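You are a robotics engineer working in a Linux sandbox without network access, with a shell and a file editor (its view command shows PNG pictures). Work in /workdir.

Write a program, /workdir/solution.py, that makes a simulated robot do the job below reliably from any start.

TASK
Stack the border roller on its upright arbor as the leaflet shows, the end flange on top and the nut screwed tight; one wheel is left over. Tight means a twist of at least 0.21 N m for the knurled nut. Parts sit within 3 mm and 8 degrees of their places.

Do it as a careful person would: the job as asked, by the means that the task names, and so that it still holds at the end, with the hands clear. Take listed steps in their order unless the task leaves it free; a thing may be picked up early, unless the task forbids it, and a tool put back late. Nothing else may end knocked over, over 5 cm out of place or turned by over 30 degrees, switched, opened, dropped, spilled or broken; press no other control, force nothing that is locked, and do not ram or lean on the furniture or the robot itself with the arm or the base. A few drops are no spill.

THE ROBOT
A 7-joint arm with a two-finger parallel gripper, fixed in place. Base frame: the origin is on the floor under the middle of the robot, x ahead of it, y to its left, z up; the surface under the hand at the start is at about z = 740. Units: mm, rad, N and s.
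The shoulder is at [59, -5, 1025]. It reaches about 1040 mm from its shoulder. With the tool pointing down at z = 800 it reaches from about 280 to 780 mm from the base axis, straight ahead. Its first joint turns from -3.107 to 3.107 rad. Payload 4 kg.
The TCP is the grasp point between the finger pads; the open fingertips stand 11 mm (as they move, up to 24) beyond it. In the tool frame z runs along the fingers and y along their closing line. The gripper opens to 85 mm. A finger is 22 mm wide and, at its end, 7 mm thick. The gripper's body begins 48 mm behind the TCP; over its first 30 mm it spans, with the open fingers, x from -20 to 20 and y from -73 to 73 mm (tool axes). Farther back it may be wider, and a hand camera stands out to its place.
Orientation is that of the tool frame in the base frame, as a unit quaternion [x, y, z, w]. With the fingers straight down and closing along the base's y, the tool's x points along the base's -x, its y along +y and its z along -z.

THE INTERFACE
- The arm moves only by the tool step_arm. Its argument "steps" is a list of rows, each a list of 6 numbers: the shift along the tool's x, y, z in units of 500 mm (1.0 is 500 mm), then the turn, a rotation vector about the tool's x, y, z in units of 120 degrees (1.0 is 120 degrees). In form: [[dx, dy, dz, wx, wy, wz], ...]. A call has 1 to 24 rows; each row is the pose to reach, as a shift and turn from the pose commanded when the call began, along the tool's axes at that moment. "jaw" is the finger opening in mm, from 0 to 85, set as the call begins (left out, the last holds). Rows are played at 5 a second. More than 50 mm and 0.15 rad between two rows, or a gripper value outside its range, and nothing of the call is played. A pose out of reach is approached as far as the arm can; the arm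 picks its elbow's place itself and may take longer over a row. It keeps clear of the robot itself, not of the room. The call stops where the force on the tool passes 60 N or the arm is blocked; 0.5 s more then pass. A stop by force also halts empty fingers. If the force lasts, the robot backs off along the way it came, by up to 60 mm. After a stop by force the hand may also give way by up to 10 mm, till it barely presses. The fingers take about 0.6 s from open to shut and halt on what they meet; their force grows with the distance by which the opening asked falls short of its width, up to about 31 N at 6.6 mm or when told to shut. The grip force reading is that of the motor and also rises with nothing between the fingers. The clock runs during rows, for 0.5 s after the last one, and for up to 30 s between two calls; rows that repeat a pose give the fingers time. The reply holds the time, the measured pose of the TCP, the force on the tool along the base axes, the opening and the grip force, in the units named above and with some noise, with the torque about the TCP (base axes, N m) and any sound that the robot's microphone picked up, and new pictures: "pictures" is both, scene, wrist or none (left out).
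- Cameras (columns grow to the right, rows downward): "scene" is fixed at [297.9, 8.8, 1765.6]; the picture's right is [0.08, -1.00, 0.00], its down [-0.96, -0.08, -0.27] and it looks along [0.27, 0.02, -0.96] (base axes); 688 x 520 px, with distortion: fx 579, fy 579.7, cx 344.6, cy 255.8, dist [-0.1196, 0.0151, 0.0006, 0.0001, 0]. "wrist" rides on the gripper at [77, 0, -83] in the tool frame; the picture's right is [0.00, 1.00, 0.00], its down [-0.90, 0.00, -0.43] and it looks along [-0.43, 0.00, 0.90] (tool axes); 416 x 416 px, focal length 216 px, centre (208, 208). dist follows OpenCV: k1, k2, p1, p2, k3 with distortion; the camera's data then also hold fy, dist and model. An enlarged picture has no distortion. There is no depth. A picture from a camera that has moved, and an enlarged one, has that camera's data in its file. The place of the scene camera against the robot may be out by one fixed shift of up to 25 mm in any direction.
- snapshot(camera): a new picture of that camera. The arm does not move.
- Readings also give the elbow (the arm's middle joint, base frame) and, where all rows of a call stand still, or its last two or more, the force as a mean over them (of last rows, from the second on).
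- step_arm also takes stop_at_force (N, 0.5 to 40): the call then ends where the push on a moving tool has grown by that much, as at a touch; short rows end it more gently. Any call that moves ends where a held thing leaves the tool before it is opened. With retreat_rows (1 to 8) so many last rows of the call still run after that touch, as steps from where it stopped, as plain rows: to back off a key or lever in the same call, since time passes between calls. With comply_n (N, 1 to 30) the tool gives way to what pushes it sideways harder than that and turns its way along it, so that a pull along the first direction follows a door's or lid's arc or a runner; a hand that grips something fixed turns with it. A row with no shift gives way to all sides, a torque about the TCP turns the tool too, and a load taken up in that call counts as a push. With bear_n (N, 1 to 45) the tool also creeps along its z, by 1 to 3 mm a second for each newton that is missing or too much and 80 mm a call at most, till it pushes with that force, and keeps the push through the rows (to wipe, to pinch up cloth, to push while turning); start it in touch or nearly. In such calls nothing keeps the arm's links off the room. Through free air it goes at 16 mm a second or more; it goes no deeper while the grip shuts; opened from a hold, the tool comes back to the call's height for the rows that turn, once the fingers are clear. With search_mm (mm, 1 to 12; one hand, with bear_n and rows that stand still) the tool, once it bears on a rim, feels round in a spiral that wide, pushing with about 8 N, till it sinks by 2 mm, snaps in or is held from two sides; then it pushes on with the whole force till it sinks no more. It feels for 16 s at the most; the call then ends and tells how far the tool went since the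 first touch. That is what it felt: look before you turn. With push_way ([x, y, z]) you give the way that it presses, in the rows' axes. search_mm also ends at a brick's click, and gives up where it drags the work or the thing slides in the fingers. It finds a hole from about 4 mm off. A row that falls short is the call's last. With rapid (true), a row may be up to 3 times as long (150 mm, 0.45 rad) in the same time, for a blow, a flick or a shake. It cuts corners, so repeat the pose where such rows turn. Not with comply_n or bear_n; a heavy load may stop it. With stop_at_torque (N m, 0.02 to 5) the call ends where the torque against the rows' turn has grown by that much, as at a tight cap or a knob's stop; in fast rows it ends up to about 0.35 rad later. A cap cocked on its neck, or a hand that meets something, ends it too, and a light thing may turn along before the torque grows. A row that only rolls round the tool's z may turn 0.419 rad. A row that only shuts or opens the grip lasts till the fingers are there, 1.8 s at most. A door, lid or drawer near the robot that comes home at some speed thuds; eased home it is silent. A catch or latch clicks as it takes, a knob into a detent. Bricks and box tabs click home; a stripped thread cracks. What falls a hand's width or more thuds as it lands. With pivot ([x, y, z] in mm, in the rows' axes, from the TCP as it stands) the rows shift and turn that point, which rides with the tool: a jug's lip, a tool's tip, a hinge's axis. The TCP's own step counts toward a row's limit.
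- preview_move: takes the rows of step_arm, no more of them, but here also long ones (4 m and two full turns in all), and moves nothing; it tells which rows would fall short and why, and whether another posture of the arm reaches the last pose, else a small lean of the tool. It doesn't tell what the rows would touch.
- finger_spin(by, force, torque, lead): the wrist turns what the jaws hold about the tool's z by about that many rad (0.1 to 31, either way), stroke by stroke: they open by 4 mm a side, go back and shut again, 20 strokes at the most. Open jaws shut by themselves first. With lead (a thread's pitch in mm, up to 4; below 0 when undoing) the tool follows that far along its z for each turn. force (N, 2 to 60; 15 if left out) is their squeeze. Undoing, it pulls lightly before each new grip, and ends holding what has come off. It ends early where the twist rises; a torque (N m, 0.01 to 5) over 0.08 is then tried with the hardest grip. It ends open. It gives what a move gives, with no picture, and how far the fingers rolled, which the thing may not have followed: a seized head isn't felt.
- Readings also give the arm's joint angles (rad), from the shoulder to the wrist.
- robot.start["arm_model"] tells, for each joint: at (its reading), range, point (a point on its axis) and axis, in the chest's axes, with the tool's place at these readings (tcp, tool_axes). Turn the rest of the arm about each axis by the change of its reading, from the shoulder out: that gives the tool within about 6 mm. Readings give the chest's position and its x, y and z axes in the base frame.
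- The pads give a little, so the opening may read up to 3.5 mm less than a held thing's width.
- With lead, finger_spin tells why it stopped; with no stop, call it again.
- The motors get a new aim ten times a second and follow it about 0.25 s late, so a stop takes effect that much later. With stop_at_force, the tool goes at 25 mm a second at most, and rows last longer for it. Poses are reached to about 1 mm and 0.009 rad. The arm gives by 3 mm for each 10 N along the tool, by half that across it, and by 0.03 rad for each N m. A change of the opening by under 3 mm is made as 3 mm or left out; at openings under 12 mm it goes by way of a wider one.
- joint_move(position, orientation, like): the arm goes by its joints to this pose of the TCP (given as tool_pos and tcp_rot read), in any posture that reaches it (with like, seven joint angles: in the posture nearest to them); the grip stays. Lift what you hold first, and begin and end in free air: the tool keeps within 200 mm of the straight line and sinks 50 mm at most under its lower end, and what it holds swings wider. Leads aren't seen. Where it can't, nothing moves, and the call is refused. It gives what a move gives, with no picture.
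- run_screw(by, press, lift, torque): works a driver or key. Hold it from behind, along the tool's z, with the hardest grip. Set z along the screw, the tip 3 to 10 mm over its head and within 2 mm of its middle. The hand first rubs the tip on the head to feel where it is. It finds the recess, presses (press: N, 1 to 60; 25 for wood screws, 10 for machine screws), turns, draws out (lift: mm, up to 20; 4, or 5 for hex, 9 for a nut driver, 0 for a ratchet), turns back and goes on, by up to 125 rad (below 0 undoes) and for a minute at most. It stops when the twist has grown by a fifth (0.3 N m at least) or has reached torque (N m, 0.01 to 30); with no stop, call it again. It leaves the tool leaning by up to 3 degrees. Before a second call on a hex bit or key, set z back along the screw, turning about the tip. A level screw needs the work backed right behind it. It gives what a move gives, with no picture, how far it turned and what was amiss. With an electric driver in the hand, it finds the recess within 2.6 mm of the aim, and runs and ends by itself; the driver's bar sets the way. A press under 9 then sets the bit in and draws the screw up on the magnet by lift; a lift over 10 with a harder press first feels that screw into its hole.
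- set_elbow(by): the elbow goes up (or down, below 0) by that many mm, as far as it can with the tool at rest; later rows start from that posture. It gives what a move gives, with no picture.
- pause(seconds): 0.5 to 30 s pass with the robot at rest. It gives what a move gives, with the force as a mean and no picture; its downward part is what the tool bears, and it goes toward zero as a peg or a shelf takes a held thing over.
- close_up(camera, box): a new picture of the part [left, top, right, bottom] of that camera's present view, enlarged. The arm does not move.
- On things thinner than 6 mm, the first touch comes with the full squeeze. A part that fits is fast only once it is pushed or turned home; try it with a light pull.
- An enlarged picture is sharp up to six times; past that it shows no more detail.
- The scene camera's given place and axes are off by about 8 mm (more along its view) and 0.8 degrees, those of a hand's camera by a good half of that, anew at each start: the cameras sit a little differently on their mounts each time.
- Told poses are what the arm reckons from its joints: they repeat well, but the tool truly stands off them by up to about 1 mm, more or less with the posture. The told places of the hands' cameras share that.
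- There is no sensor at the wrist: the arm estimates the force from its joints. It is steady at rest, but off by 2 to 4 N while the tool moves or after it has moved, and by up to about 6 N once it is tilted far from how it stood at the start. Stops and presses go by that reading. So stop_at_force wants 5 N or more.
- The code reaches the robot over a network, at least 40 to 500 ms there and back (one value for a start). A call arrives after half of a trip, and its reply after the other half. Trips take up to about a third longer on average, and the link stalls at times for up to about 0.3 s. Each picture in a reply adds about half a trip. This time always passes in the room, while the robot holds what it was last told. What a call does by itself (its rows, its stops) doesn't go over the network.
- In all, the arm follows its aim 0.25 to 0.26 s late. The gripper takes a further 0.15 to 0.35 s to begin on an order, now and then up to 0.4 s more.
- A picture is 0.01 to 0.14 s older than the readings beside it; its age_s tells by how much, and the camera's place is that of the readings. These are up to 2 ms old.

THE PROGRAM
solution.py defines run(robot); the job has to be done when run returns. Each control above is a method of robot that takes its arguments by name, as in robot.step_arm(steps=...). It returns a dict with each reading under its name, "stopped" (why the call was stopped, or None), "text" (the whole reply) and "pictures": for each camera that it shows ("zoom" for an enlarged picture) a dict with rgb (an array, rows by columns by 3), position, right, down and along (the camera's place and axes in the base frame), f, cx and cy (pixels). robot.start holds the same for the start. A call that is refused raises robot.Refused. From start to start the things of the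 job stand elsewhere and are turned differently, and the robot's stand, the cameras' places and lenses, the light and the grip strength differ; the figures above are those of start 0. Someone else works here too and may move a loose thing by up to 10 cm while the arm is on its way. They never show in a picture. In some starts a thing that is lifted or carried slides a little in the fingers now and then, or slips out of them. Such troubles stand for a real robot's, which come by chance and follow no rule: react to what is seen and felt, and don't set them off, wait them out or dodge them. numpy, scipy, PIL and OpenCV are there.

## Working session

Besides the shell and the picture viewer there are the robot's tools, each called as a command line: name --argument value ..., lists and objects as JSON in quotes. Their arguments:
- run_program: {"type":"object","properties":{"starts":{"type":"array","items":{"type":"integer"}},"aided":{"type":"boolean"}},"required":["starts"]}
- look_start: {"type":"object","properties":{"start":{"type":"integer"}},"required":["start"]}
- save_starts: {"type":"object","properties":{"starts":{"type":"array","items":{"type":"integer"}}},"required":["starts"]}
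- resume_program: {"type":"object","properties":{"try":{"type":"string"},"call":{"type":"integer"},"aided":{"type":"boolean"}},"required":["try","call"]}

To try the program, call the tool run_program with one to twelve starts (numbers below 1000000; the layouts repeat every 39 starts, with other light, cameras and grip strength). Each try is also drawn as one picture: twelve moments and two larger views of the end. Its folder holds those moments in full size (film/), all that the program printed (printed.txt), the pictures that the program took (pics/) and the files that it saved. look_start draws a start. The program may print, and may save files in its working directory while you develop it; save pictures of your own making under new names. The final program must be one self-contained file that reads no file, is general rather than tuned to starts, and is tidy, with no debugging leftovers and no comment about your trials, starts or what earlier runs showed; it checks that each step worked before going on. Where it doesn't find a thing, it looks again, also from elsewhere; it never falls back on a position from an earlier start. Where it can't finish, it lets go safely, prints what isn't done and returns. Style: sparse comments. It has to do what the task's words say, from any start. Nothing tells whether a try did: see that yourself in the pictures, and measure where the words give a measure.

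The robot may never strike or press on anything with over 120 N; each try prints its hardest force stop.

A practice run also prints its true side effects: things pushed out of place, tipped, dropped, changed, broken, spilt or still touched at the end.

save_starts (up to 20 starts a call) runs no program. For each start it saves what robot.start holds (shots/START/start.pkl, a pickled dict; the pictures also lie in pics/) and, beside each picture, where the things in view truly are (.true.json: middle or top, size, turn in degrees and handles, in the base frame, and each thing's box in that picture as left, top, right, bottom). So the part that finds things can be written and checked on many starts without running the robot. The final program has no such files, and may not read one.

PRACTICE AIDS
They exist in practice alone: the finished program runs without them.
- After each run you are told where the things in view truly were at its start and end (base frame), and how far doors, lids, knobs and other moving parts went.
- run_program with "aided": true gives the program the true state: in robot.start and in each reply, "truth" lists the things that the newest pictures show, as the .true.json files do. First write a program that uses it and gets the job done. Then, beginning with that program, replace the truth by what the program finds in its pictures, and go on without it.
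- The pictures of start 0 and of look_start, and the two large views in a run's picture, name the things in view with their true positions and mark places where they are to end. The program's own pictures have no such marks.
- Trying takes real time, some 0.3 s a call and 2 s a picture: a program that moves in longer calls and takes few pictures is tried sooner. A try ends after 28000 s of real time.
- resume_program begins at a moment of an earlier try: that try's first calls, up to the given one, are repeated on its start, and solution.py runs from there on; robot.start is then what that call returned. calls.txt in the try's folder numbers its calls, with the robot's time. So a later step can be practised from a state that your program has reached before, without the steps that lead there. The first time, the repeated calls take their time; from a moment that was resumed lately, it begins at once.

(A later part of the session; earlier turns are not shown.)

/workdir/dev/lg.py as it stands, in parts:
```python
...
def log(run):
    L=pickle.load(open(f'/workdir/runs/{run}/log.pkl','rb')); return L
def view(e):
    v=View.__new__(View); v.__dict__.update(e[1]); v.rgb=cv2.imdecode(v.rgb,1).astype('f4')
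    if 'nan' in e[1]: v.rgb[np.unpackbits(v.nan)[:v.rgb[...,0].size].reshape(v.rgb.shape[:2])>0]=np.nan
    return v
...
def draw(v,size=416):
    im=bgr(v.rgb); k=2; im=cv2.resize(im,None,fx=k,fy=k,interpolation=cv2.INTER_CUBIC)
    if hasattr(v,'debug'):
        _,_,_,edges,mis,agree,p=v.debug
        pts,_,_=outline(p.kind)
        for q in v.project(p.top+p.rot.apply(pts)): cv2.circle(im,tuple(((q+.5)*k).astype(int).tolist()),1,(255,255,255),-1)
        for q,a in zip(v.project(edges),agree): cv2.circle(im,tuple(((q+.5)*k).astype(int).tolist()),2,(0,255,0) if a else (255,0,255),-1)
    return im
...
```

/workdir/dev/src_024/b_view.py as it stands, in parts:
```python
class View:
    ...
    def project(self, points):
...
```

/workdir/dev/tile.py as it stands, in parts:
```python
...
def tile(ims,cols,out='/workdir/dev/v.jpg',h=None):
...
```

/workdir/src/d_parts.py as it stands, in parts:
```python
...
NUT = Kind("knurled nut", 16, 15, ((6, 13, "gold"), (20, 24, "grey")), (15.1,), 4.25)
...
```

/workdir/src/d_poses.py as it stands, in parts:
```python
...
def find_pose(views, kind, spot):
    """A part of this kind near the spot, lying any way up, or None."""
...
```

```bash
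cd /workdir/dev; grep -n "knurle" ../runs/021_start6/trace.txt | grep -v "parts \[" | cut -c1-140 | tail -22 | head -16; python - <<'E'
from lg import *
ims=[]
for run,idx in (('021_start6',[75,76,77,78]),('021_start1',[93,94,95,96]),('024_start29',[126,127,128,129])):
    L=log(run); vs=[view(L[i]) for i in idx]; r=find_pose(vs,NUT,L[idx[0]][2][1])
    g=find_pose.debug[1]; print(g.kind.hub,g.top,np.degrees(g.tilt))
    for v in vs:
        im=draw(v); c=v.project(g.middle)*2; c=c.astype(int); im=im[max(c[1]-150,0):c[1]+150,max(c[0]-150,0):c[0]+150]; ims.append(cv2.resize(im,(450,450)))
tile(ims,4,h=450,out='/workdir/dev/v.jpg')
E
```

```text
241:  fit#74 OK knurle [ 648.84 -289.29  758.04] yaw -0.0 tilt 1.1 moved [0.78 0.84 1.79] [1.   0.88 1.  ]
242:  pose#[75, 76, 77, 78] [ 647.6  -289.77  760.  ] 0.88 OK knurle [ 648.84 -289.29  758.04] yaw -0.0 tilt 1.1 [ 648.72 -289.38  750.54]
419:  fit#137 OK knurle [ 648.71 -289.17  758.52] yaw -0.0 tilt 1.8 moved [0.46 0.82 2.26] [1.   0.85 1.  ]
420:  pose#[138, 139, 140, 141] [ 648.1  -289.53  760.  ] 0.88 OK knurle [ 648.71 -289.17  758.52] yaw -0.0 tilt 1.8 [ 648.63 -289.4   751.0
635:  fit#205 OK knurle [ 648.88 -289.09  759.22] yaw 0.0 tilt 0.3 moved [1.11 1.25 2.71] [1.   0.96 1.  ]
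636:  pose#[206, 207, 208, 209] [ 648.36 -289.66  760.  ] 0.85 OK knurle [ 648.88 -289.09  759.22] yaw 0.0 tilt 0.3 [ 648.91 -289.12  751.72
952:> stack knurled nut
953:> fetch knurled nut
954:> grasp grip cost 0.00 az -24 tilt 0 knurle [ 648.88 -289.09  759.22] yaw 0.0 tilt 0.3
963:  fit#286 OK knurle [ 647.01 -288.38  753.77] yaw -0.0 tilt 1.1 moved [-1.87  0.71 -5.45] [1. 1. 1.]
965:  fit#287 OK knurle [ 647.78 -288.35  755.15] yaw -0.0 tilt 0.2 moved [0.77 0.04 1.37] [1. 1. 1.]
968:> thread knurled nut 181.0
971:  fit#288 OK knurle [ 670.64 -186.12  799.71] yaw -0.0 tilt 0.4 moved [-0.5  -0.63 -0.43] [1.   0.98 1.  ]
976:  fit#289 OK knurle [699.95 -48.05 991.62] yaw 24.2 tilt 0.2 moved [0.16 0.21 0.81] [1.   0.96 1.  ]
978:  fit#290 OK knurle [699.37 -48.99 950.93] yaw 24.2 tilt 0.3 moved [-0.1  -0.04 -0.09] [1.   0.98 1.  ]
981:  fit#291 OK knurle [701.06 -48.74 944.86] yaw 24.2 tilt 0.3 moved [0.93 0.05 1.12] [1.   0.85 1.  ]
5.5 [ 648.69 -290.92  757.78] 13.082787308532902Traceback (most recent call last):
  File "<stdin>", line 7, in <module>
  File "/workdir/dev/lg.py", line 14, in draw
    _,_,_,edges,mis,agree,p=v.debug
    ^^^^^^^^^^^^^^^^^^^^^^^
ValueError: too many values to unpack (expected 7)
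```

View /workdir/dev/v.jpg

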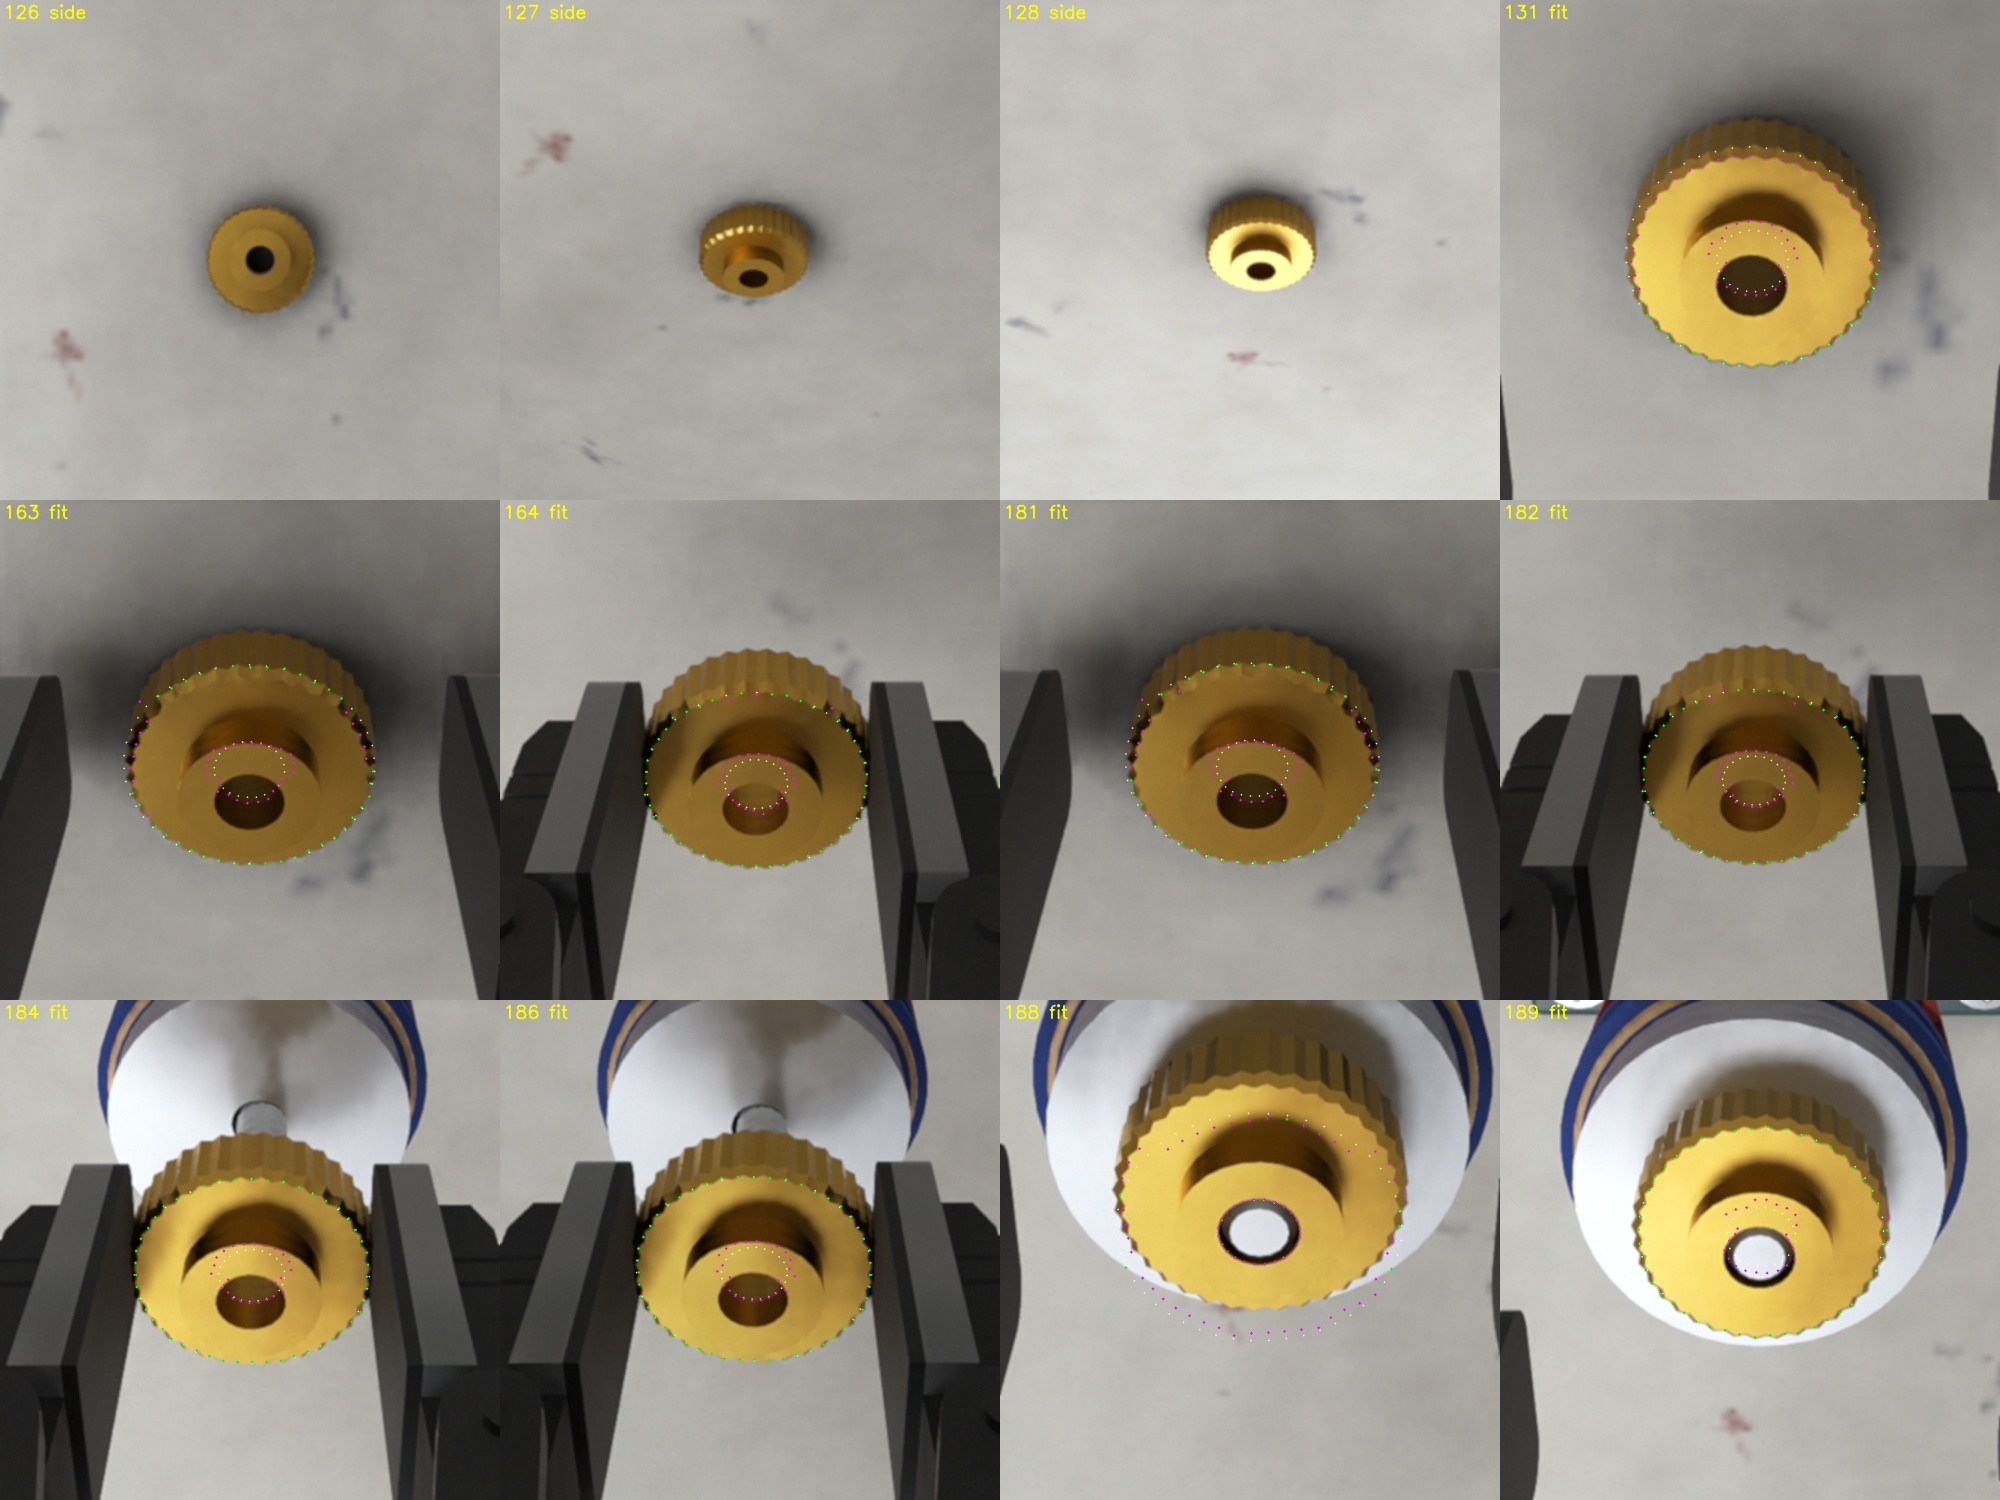

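```bash
cd /workdir/dev; sed -i 's/_,_,_,edges,mis,agree,p=v.debug$/_,_,_,edges,mis,agree,p=v.debug[:7]/' lg.py; cat > up2.py <<'E'
from lg import *
ims=[]
for run,idx in (('021_start6',[75,76,77,78]),('021_start1',[93,94,95,96]),('024_start29',[126,127,128,129])):
    L=log(run); vs=[view(L[i]) for i in idx]; r=find_pose(vs,NUT,L[idx[0]][2][1])
    g=find_pose.debug[1]; print(g.kind.hub,g.top,np.degrees(g.tilt))
    for v in vs:
        im=draw(v); c=v.project(g.middle)*2; c=c.astype(int); im=im[max(c[1]-150,0):c[1]+150,max(c[0]-150,0):c[0]+150]; ims.append(cv2.resize(im,(400,400)))
tile(ims,4,h=400,out='/workdir/dev/v.jpg')
E
python up2.py
```

```text
5.5 [ 648.69 -290.92  757.78] 13.082787308532902
5.5 [571.91 139.42 757.99] 59.47480263157703
5.5 [347.91 360.83 755.04] 2.0902884551967804
```

View /workdir/dev/v.jpg

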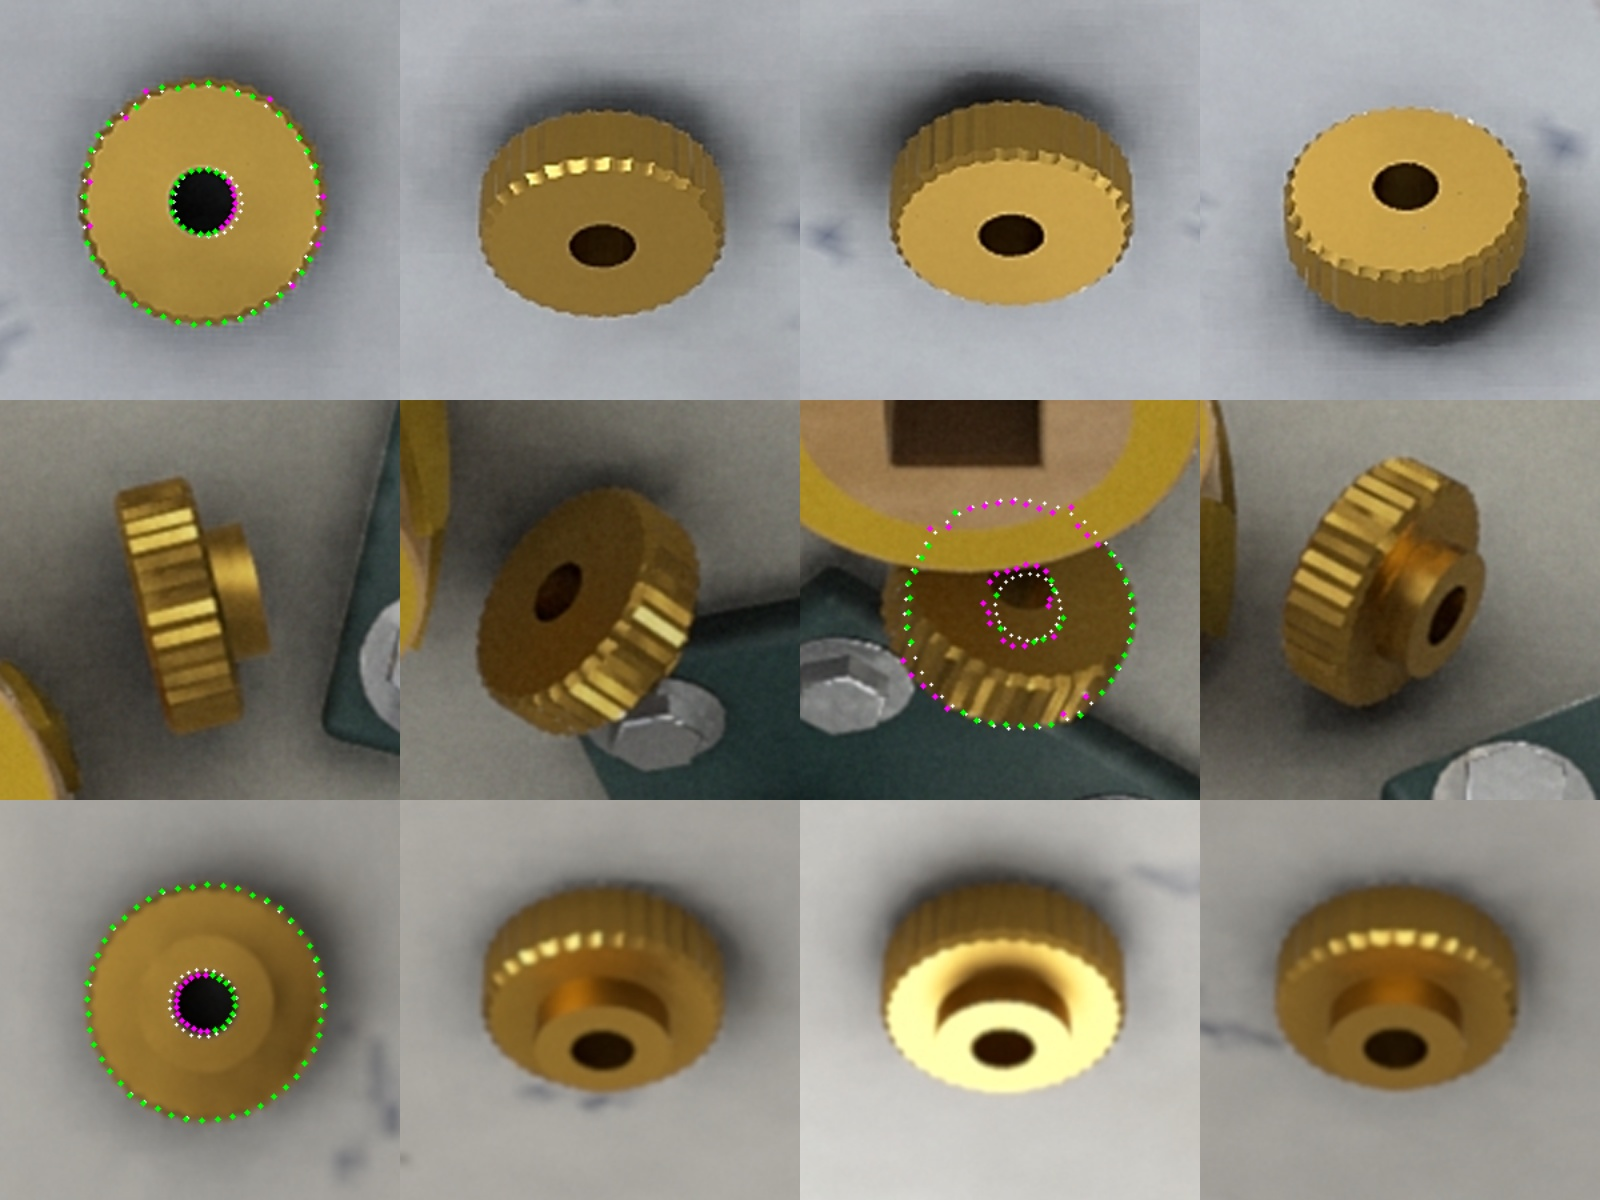

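```bash
cd /workdir && wc -l src/* && cat src/a_head.py src/b_view.py src/d_parts.py src/d_poses.py
```

```text
   67 src/a_head.py
  103 src/b_view.py
   90 src/c_arbor.py
  228 src/d_parts.py
   67 src/d_poses.py
   59 src/d_sheet.py
  190 src/e_arm.py
  106 src/f_bench.py
  433 src/g_job.py
 1343 total
"""Stack the border roller on its arbor, add the end flange and screw the nut tight."""
from collections import namedtuple
from contextlib import suppress
from functools import lru_cache
from itertools import product

import cv2
import numpy as np
from scipy import ndimage
from scipy.optimize import least_squares
from scipy.spatial import Delaunay
from scipy.spatial.transform import Rotation as Rot

TABLE = 740.0
UP = np.array([0.0, 0.0, 1.0])

# The arbor; heights are above the table.
PLATE_HALF = np.array([39.0, 64.0])
PLATE_TOP = 8.0
WASHERS = np.array([[27.0, 52.0], [-27.0, 52.0], [-27.0, -52.0], [27.0, -52.0]])
WASHER_RADIUS, WASHER_TOP, BOLT_TOP = 10.0, 9.5, 16.0
COLLAR_RADIUS, COLLAR_TOP = 23.0, 40.0
BAR_HALF, BAR_RADIUS, BAR_TOP = 8.0, 11.4, 164.0
STUD_RADIUS, STUD_TOP = 3.0, 189.3
THREAD_TOP, PITCH = 181.0, 1.25

CAMERA_AT = np.array([77.0, 0.0, -83.0])
CAMERA_AXES = Rot.from_matrix(np.array([[0, 1, 0], [-0.9021, 0, -0.4315], [-0.4315, 0, 0.9021]]).T)


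class Trouble(Exception):
    """The job cannot go on."""


class Lost(Exception):
    """The part is no longer held as it should be."""


def unit(angle):
    angle = np.asarray(angle, float)
    return np.stack([np.cos(angle), np.sin(angle), np.zeros_like(angle)], -1)


def unit_length(vectors):
    return vectors / np.linalg.norm(vectors, axis=-1, keepdims=True)


def bearing(vector):
    return np.arctan2(vector[1], vector[0])


def spin(angle):
    return Rot.from_rotvec(UP * angle)


def wrap(angle, period=2 * np.pi):
    return (angle + period / 2) % period - period / 2


def at(xy, z):
    xy = np.asarray(xy, float)[..., :2]
    return np.concatenate([xy, np.broadcast_to(z, xy.shape[:-1])[..., None]], -1)


def circle(count):
    return unit((np.arange(count) + 0.5) * 2 * np.pi / count)


class View:
    """A picture with its camera; mount is the camera's shift and turn from its told pose."""

    def __init__(self, picture, mount=None, chain=None, white=None):
        self.rgb = np.array(picture["rgb"], np.float32)
        self.told_at = np.array(picture["position"], float)
        self.told_axes = Rot.from_matrix(np.array([picture[k] for k in ("right", "down", "along")]).T)
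        self.focal = np.array([picture["f"], picture.get("fy", picture["f"])], float)
        self.centre = np.array([picture["cx"], picture["cy"]], float) - 0.5
        self.dist = picture.get("dist")
        self.chain = chain
        self.white = table_colour(self.rgb) if white is None else white
        self.set_mount(np.zeros(6) if mount is None else mount)

    def set_mount(self, mount):
        self.origin = self.told_at + self.told_axes.apply(mount[:3])
        self.axes = (self.told_axes * Rot.from_rotvec(mount[3:])).as_matrix()

    def project(self, points):
        local = (points - self.origin) @ self.axes
        xy = local[..., :2] / np.maximum(local[..., 2:], 1e-3)
        if self.dist is not None:
            k1, k2, p1, p2, k3 = self.dist
            x, y = xy[..., 0], xy[..., 1]
            r2 = x * x + y * y
            gain = np.where(r2 < 2, 1 + k1 * r2 + k2 * r2 ** 2 + k3 * r2 ** 3, 1)
            xy = np.stack([x * gain + 2 * p1 * x * y + p2 * (r2 + 2 * x * x),
                           y * gain + p1 * (r2 + 2 * y * y) + 2 * p2 * x * y], -1)
        return xy * self.focal + self.centre

    def sample(self, points, image=None):
        """The image's values at these points of the room, NaN outside the picture."""
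        image = self.rgb if image is None else image
        pixels = np.clip(self.project(points), -1e4, 1e4).astype(np.float32)
        flat = pixels.reshape(-1, 2)
        grid = np.resize(flat, (len(flat) // 1024 + 1, 1024, 2))
        values = cv2.remap(image, grid, None, cv2.INTER_LINEAR, borderValue=(np.nan,) * 4)
        return values.reshape(-1, *image.shape[2:])[:len(flat)].reshape(pixels.shape[:-1] + image.shape[2:])

    def blank(self, points):
        """Take what lies within these points' outline out of the picture."""
        hull = cv2.convexHull(np.int32(np.clip(self.project(points), -1e4, 1e4)))
        self.rgb[cv2.fillConvexPoly(np.zeros(self.rgb.shape[:2], np.uint8), hull, 1) > 0] = np.nan

    def mm_per_pixel(self, point):
        return (point - self.origin) @ self.axes[:, 2] / self.focal[0]


def table_colour(rgb):
    pixels = rgb[::4, ::4].reshape(-1, 3)
    top = pixels.max(1)
    plain = (top > 0.6 * np.percentile(top, 90)) & (pixels.min(1) > 0.68 * top)
    return np.median(pixels[plain] if plain.any() else pixels, 0) + 1


def tones(rgb, white):
    """Lightness, redness and yellowness against a white, on a log scale."""
    r, g, b = np.moveaxis(np.log((rgb + 12) / (white + 12)), -1, 0)
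    return np.stack([(r + g + b) / 3, r - g, (r + g) / 2 - b], -1).astype(np.float32)


def ground(low, high, step, z):
    x, y = np.meshgrid(np.arange(low[0], high[0], step), np.arange(low[1], high[1], step), indexing="ij")
    return at(np.stack([x, y], -1), z)


def peaks(score, size, floor):
    best = (score == ndimage.maximum_filter(score, size)) & (score > floor)
    return sorted(zip(*np.nonzero(best)), key=lambda ij: -score[ij])


def plate_paint(tone):
    dark = np.clip((-tone[..., 0] - 0.3) / 0.3, 0, 1)
    green = np.clip((-tone[..., 1] - 0.04) / 0.1, 0, 1)
    return np.nan_to_num(dark * green)


def find_plates(view):
    """Likely places of the arbor's plate, as (score, x, y, yaw), the best first."""
    step = 2.5
    points = ground((0, -900), (1050, 900), step, TABLE + PLATE_TOP)
    paint = plate_paint(tones(view.sample(points), view.white))
    patch = ground((-90, -90), (91, 91), step, 0).reshape(-1, 3)
    yaws = np.radians(np.arange(0, 180, 5))
    scores = []
    for yaw in yaws:
        local = np.abs(spin(-yaw).apply(patch)[:, :2])
        outside = (local - PLATE_HALF).max(1)
        washer = np.linalg.norm(local - WASHERS[0], axis=1)
        green = (outside < -1) & (washer > WASHER_RADIUS + 1) & (np.linalg.norm(local, axis=1) > 30)
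        rim = (outside > 3) & (outside < 14)
        bright = washer < WASHER_RADIUS - 2
        kernel = green / green.sum() - rim / rim.sum() - 0.5 * bright / bright.sum()
        scores.append(cv2.filter2D(paint, -1, kernel.reshape(73, 73).astype(np.float32)))
    best, which = np.max(scores, 0), np.argmax(scores, 0)
    found = []
    for ij in peaks(best, 31, 0.25)[:3]:
        x, y = points[ij][:2]
        ahead = bearing((x, y))
        found.append((best[ij], x, y, ahead + wrap(yaws[which[ij]] - ahead, np.pi)))
    return found



# Redness and yellowness of the paints.
PAINTS = dict(grey=(0, 0), wood=(0.17, 0.34), blue=(-0.25, -0.7), red=(0.85, 0.5), gold=(0.18, 0.92), green=(-0.38, 0.19))
SQUARE_HALF = 8.37
GRID = 2.0

# bands: (inner radius, outer radius, paint) on the top face; circles: its edges; bore: None for a square hole;
# hub: how far the hole's mouth stands above that face.
Kind = namedtuple("Kind", "name radius height bands circles bore hub", defaults=[0])


def wheel(name, height, paint):
    return Kind(name, 28, height, ((12.5, 17, "wood"), (19.5, 24, paint)), (18.25, 24.95), None)


STRIPE = wheel("stripe wheel", 13, "blue")
ZIGZAG = wheel("zigzag wheel", 22, "red")
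DIAMOND = wheel("diamond wheel", 30, "gold")
DOT = wheel("dot wheel", 22, "green")
SPACER = Kind("spacer wheel", 21, 12, ((12, 19, "wood"), (24, 28, "grey")), (20.95,), None)
FLANGE = Kind("end flange", 24, 10, ((8, 14, "grey"), (14, 21, "grey")), (24.05,), 4.25)
NUT = Kind("knurled nut", 16, 15, ((6, 13, "gold"), (20, 24, "grey")), (15.1,), 4.25)
UPTURNED_NUT = NUT._replace(hub=5.5)
KINDS = STRIPE, ZIGZAG, DIAMOND, DOT, SPACER, FLANGE, NUT
OTHER_SIDE = {NUT: UPTURNED_NUT, UPTURNED_NUT: NUT}


class Part(namedtuple("Part", "kind top rot")):
    """A part with the middle of its top face and its axes."""

    @classmethod
    def lying(cls, kind, place, rot):
        """The part flat on the table, turned about as rot says."""
        return cls(kind, at(place, TABLE + kind.height), spin(bearing(rot.apply([1, 0, 0]))))

    @property
    def axis(self):
        return self.rot.apply(UP)

    @property
    def tilt(self):
        return np.arccos(np.clip(self.axis[2], -1, 1))

    @property
    def middle(self):
        return self.top - self.axis * self.kind.height / 2

    @property
    def bottom(self):
        return self.top - self.axis * self.kind.height

    @property
    def flat(self):
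        return self.tilt < 0.1 and abs(self.bottom[2] - TABLE) < 3 and not self.kind.hub

    def is_a(self, kind):
        return self.kind.name == kind.name

    def flipped(self):
        return Part(OTHER_SIDE.get(self.kind, self.kind), self.bottom, self.rot * Rot.from_euler("x", np.pi))

    def gap(self, point):
        return np.linalg.norm((self.middle - point)[:2])

    def distance(self, points):
        x, y, z = self.rot.inv().apply(points - self.middle).T
        return np.maximum(np.hypot(x, y) - self.kind.radius, np.abs(z) - self.kind.height / 2)

    def moved(self, old, new):
        """The part after riding along from one pose to another."""
        turn = new[1] * old[1].inv()
        return Part(self.kind, new[0] + turn.apply(self.top - old[0]), turn * self.rot)

    def ring(self, radius, count=12):
        return self.top + self.rot.apply(circle(count) * radius - UP * self.kind.hub)


def forgiving(residuals):
    """Residuals whose squares grow only slowly for outliers."""
    return np.sign(residuals) * np.sqrt(4 * np.log1p(residuals ** 2 / 4))


def paint_of(tone):
    return np.linalg.norm(tone[..., None, 1:] - np.array(list(PAINTS.values()), np.float32), axis=-1).argmin(-1)


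def outline(kind):
    """Points on the top face's edges with normals that lead off the face, and which of them are the hole's."""
    ring = circle(48)
    if kind.bore:
        hole, inward = circle(24) * kind.bore, -circle(24)
    else:
        sides = np.repeat(unit(np.arange(4) * np.pi / 2), 9, 0)
        hole, inward = sides * SQUARE_HALF + np.cross(UP, sides) * np.tile(np.linspace(-6, 6, 9), 4)[:, None], -sides
    points = np.vstack([ring * radius - UP * kind.hub for radius in kind.circles] + [hole])
    normals = np.vstack([ring] * len(kind.circles) + [inward])
    return points, normals, np.arange(len(points)) >= len(points) - len(hole)


def first_edges(view, tone, points, normals, reach, step):
    """Along each normal: the first clear change of colour, and how strong it is."""
    along = np.arange(-np.ceil(reach / step) - 2, np.ceil(reach / step) + 3) * step
    values = view.sample(points[:, None] + along[:, None] * normals[:, None], tone)
    change = np.nan_to_num(np.linalg.norm(values[:, 4:] - values[:, :-4], axis=-1))
    crest = (change == ndimage.maximum_filter1d(change, 3, axis=1)) & (change >= 0.4 * change.max(1, keepdims=True))
    best = crest.argmax(1)
    strength = change[np.arange(len(best)), best]
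    near = np.abs(np.arange(change.shape[1]) - best[:, None]) <= 2
    weight = np.clip(change - 0.6 * strength[:, None], 0, None) * near + 1e-9
    return points + (weight @ along[2:-2] / weight.sum(1))[:, None] * normals, strength


def rough_face(view, tone, part, span, step):
    """The part shifted by up to span, and turned, to where its edges stand out best."""
    points, normals, hole = outline(part.kind)

    def score(tops, rot, which):
        where, across = tops[:, None] + rot.apply(points[which]), rot.apply(normals[which]) * step
        change = np.linalg.norm(view.sample(where + across, tone) - view.sample(where - across, tone), axis=-1)
        return np.tanh(np.nan_to_num(change) / 0.3).mean(1)

    across, along = (np.arange(-(reach // size), reach // size + 1) * size for reach, size in zip(span, (step, 2 * step)))
    tops = part.top + part.rot.apply(np.stack(np.meshgrid(across, across, along), -1).reshape(-1, 3))
    top = tops[score(tops, part.rot, ~hole | bool(part.kind.bore)).argmax()]
    if part.kind.bore:
        return part._replace(top=top)
    rots = [part.rot * spin(turn) for turn in np.radians(np.arange(-45, 45, 5))]
    return Part(part.kind, top, max(rots, key=lambda rot: score(top[None], rot, hole)[0]))


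def paint_share(view, part):
    """How much of the face shows its paint or glares, on the ring where that is least."""
    shares = []
    for *radii, paint in part.kind.bands:
        for radius in radii:
            colours = view.sample(part.ring(radius, 36))
            glare = colours[:, 0] > (view.white[0] + 250) / 2
            right = glare | (paint_of(tones(colours, view.white)) == list(PAINTS).index(paint))
            shown = ~np.isnan(colours[:, 0])
            if radius < part.kind.radius and shown.any():
                shares.append(right[shown].mean())
    return min(shares, default=0)


def fit_face(view, part, span, sway):
    """The part fitted to its edges, or None; span is the search across and along its axis, sway how far it may tip."""
    pixel = max(view.mm_per_pixel(part.top), 0.25)
    sigma = 0.7 * pixel / view.mm_per_pixel(part.top)
    tone = cv2.GaussianBlur(tones(view.rgb, view.white), (0, 0), sigma) * np.float32([1, 1.5, 1.5])
    points, normals, hole = outline(part.kind)
    start = rough_face(view, tone, part, span, max(1.0, pixel))
    spread = np.r_[span[0], span[0], span[1], sway, sway, 1e-3 if part.kind.bore else 1]
    grain = 0.06 + pixel / 4

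    def placed(x):
        return Part(part.kind, start.top + start.rot.apply(x[:3] * spread[:3]), start.rot * Rot.from_rotvec(x[3:] * spread[3:]))

    def misfit(x):
        _, top, rot = placed(x)
        normal = rot.apply(UP)
        met = view.origin + rays * (((top - view.origin) @ normal + points[:, 2]) / (rays @ normal))[:, None]
        return ((rot.inv().apply(met - top) - points) * normals).sum(1)

    x = np.zeros(6)
    for reach in (2.2, 1.4, 0.8):
        _, top, rot = placed(x)
        edges, strength = first_edges(view, tone, top + rot.apply(points), rot.apply(normals), reach + pixel, pixel / 2)
        rays, weight = edges - view.origin, np.clip(strength / 0.15, 0, 1)
        x = least_squares(lambda x: np.r_[forgiving(weight * misfit(x) / grain), x], x, x_scale="jac").x
    shown = ~np.isnan(view.sample(edges, tone)[:, 0])
    agree = (np.abs(misfit(x)) < 0.3 + 2 * grain) & (weight > 0.3) & shown
    part, share = placed(x), agree[~hole].sum() / max(shown[~hole].sum(), 28)
    view.debug = agree[hole].sum() / max(shown[hole].sum(), 1), share, paint_share(view, part), edges, misfit(x), agree, part, shown[hole].sum()
    found = share > 0.5 and paint_share(view, part) > 0.3
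    if part.is_a(NUT):  # brass changes its colour with the light; the hole tells which side is up
        found = (found or share > 0.9) and (agree[hole].mean() > 0.55 or np.isnan(view.sample(part.top)[0]))
    return part if found else None


def ground_in(view, height):
    """A grid of points at this height above the table that covers the view."""
    drop = view.origin[2] - TABLE
    middle = view.origin - view.axes[:, 2] * drop / view.axes[2, 2]
    half = drop * min(1.3, 1.6 * max(view.rgb.shape) / 2 / view.focal[0])
    return ground(middle - half, middle + half, GRID, TABLE + height)


def mean_between(image, inner, outer):
    """At each point of such a grid, the mean over a ring around it."""
    radii = np.hypot(*np.meshgrid(*[np.arange(-15, 16) * GRID] * 2))
    band = ((radii >= inner) & (radii <= outer)).astype(np.float32)
    return cv2.filter2D(image, -1, band / band.sum())


def find_parts(view):
    """The parts that lie flat on the table in this view, with their scores."""
    tone = tones(view.rgb, view.white)
    paint = paint_of(tone)
    found = []
    for kind in KINDS:
        points = ground_in(view, kind.height)
        layers = [tone[..., 0]] + [paint == list(PAINTS).index(name) for _, _, name in kind.bands]
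        layers = view.sample(points, np.float32(np.dstack(layers)))
        whole = mean_between(np.float32(np.isnan(layers[..., 0])), 0, 29) < 1e-3
        light, *painted = np.moveaxis(np.nan_to_num(layers), -1, 0)
        face = mean_between(light, *kind.bands[0][:2])
        hole = face - mean_between(light, 0, 2.5 if kind.bore else 6)
        shares = [mean_between(layer, *band[:2]) for layer, band in zip(painted, kind.bands)]
        score = whole * np.prod(shares, 0) * np.tanh(hole / 0.4)
        if kind is FLANGE:  # as grey as the table, but even, and with a shadow around it
            spread = mean_between(light ** 2, 8, 21) - mean_between(light, 8, 21) ** 2
            shadow = mean_between(light, 16, 21) - mean_between(light, 25, 29)
            score *= (spread < 0.13 ** 2) * (face > -0.6) * np.clip(shadow / 0.05 - 1, 0, 1)
        for ij in peaks(score, 21, 0.45):
            part = Part(kind, points[ij], spin(0))
            if kind not in (SPACER, FLANGE) or fit_face(view, part, (2, 0), 0.003):
                found.append((score[ij], part))
    return [(score, rough_face(view, tone, part, (0, 0), 1.5)) for score, part in distinct(found)]


def distinct(found):
    """Of scored parts that overlap, the best."""
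    kept = []
    for score, part in sorted(found, key=lambda item: -item[0]):
        if all(part.gap(other.top) > 30 for _, other in kept):
            kept.append((score, part))
    return kept


def pose_scores(sights, kind, middles, axes, step):
    """For many poses at once: how well the face that is turned to each camera shows its edges and paints."""
    first = unit_length(np.cross(axes, [0.6, 0.8, 0.01]))
    ring = circle(12)[:, :2] @ np.stack([first, np.cross(axes, first)], 1)
    bands = [((inner + outer) / 2, paint) for inner, outer, paint in kind.bands if outer < kind.radius]
    total, weights = 0, 0.5
    for view, tone, paints in sights:
        slant = np.sum(unit_length(view.origin - middles) * axes, 1)
        mouths = (middles + np.sign(slant)[:, None] * axes * kind.height / 2)[:, None]
        faces = mouths + ((slant < 0)[:, None] * axes * OTHER_SIDE.get(kind, kind).hub)[:, None]

        def edge(centres, inner, outer):
            change = view.sample(centres + ring * inner, tone) - view.sample(centres + ring * outer, tone)
            return np.tanh(np.nan_to_num(np.linalg.norm(change, axis=-1)) / 0.25).mean(1)

        hole = kind.bore or SQUARE_HALF + 1
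        edges = [edge(faces, radius - step, radius + step) for radius in kind.circles] + [edge(mouths, hole - 3, hole + 3)]
        painted = [np.nan_to_num(view.sample(faces + ring * radius, paints[paint])).mean(1) for radius, paint in bands]
        even = 1 - (slant > 0 if kind is NUT else 1) * edge(faces, kind.bands[0][0] + 1, kind.bands[0][1] - 1)
        weight = np.clip(3 * np.abs(slant) - 0.6, 0, 1)
        total, weights = total + weight * np.mean(edges, 0) * even * (0.2 + np.prod(painted, 0)), weights + weight
    return total / weights


def find_pose(views, kind, spot):
    """A part of this kind near the spot, lying any way up, or None."""
    sights = []
    for view in views:
        tone = cv2.GaussianBlur(tones(view.rgb, view.white), (0, 0), 0.5 / view.mm_per_pixel(spot))
        paint = paint_of(tone)
        sights.append((view, tone, {name: np.float32(paint == index) for index, name in enumerate(PAINTS)}))
    random = np.random.default_rng(0)
    count = 80000
    axes = unit_length(random.normal(size=(count, 3)))
    resting = kind.radius * np.hypot(axes[:, 0], axes[:, 1]) + kind.height / 2 * np.abs(axes[:, 2])
    middles = at(spot[:2] + random.uniform(-34, 34, (count, 2)), TABLE + resting + 32 * random.uniform(size=count) ** 4)
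    best = np.argsort(-pose_scores(sights, kind, middles, axes, 2.5))[:60]
    middles, axes = middles[best], axes[best]
    for size in (3, 2.5, 2, 1.5, 1, 0.7, 0.5):
        jolts = random.normal(size=(2, len(middles), 60, 3)) * size * (np.arange(60) > 0)[:, None]
        middles, axes = middles[:, None] + jolts[0], unit_length(axes[:, None] + jolts[1] / kind.radius)
        scores = pose_scores(sights, kind, middles.reshape(-1, 3), axes.reshape(-1, 3), max(size * 0.8, 1)).reshape(-1, 60)
        best = np.arange(len(scores)), scores.argmax(1)
        middles, axes = middles[best], axes[best]
    best = scores.max(1).argmax()
    middle, axis = middles[best], axes[best]
    view = max(views, key=lambda view: abs(unit_length(view.origin - middle) @ axis))
    guess = Part(kind, middle + axis * kind.height / 2, Rot.align_vectors(axis, UP)[0])
    if (view.origin - middle) @ axis < 0:
        guess = guess.flipped()
    find_pose.debug = scores.max(), guess, view
    part = fit_face(view, guess, (1, 1), 0.01) if scores.max() > 0.4 else None
    return part if part is None or part.axis[2] > 0 else part.flipped()


def find_blots(view):
    """Places where something small stands out from the table, with their strengths."""
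    points = ground_in(view, 20)
    tone = view.sample(points, tones(view.rgb, view.white))
    whole = mean_between(np.float32(np.isnan(tone[..., 0])), 0, 29) < 1e-3
    tone = np.nan_to_num(tone)
    around = np.stack([ndimage.median_filter(layer[::4, ::4], 15) for layer in np.moveaxis(tone, -1, 0)], -1)
    mark = np.tanh(np.linalg.norm(tone - cv2.resize(around, tone.shape[1::-1]), axis=-1) / 0.5)
    score = whole * mean_between(mark * (1 - plate_paint(tone)), 0, 18)
    return [(score[ij], points[ij]) for ij in peaks(score, 21, 0.15)]
```

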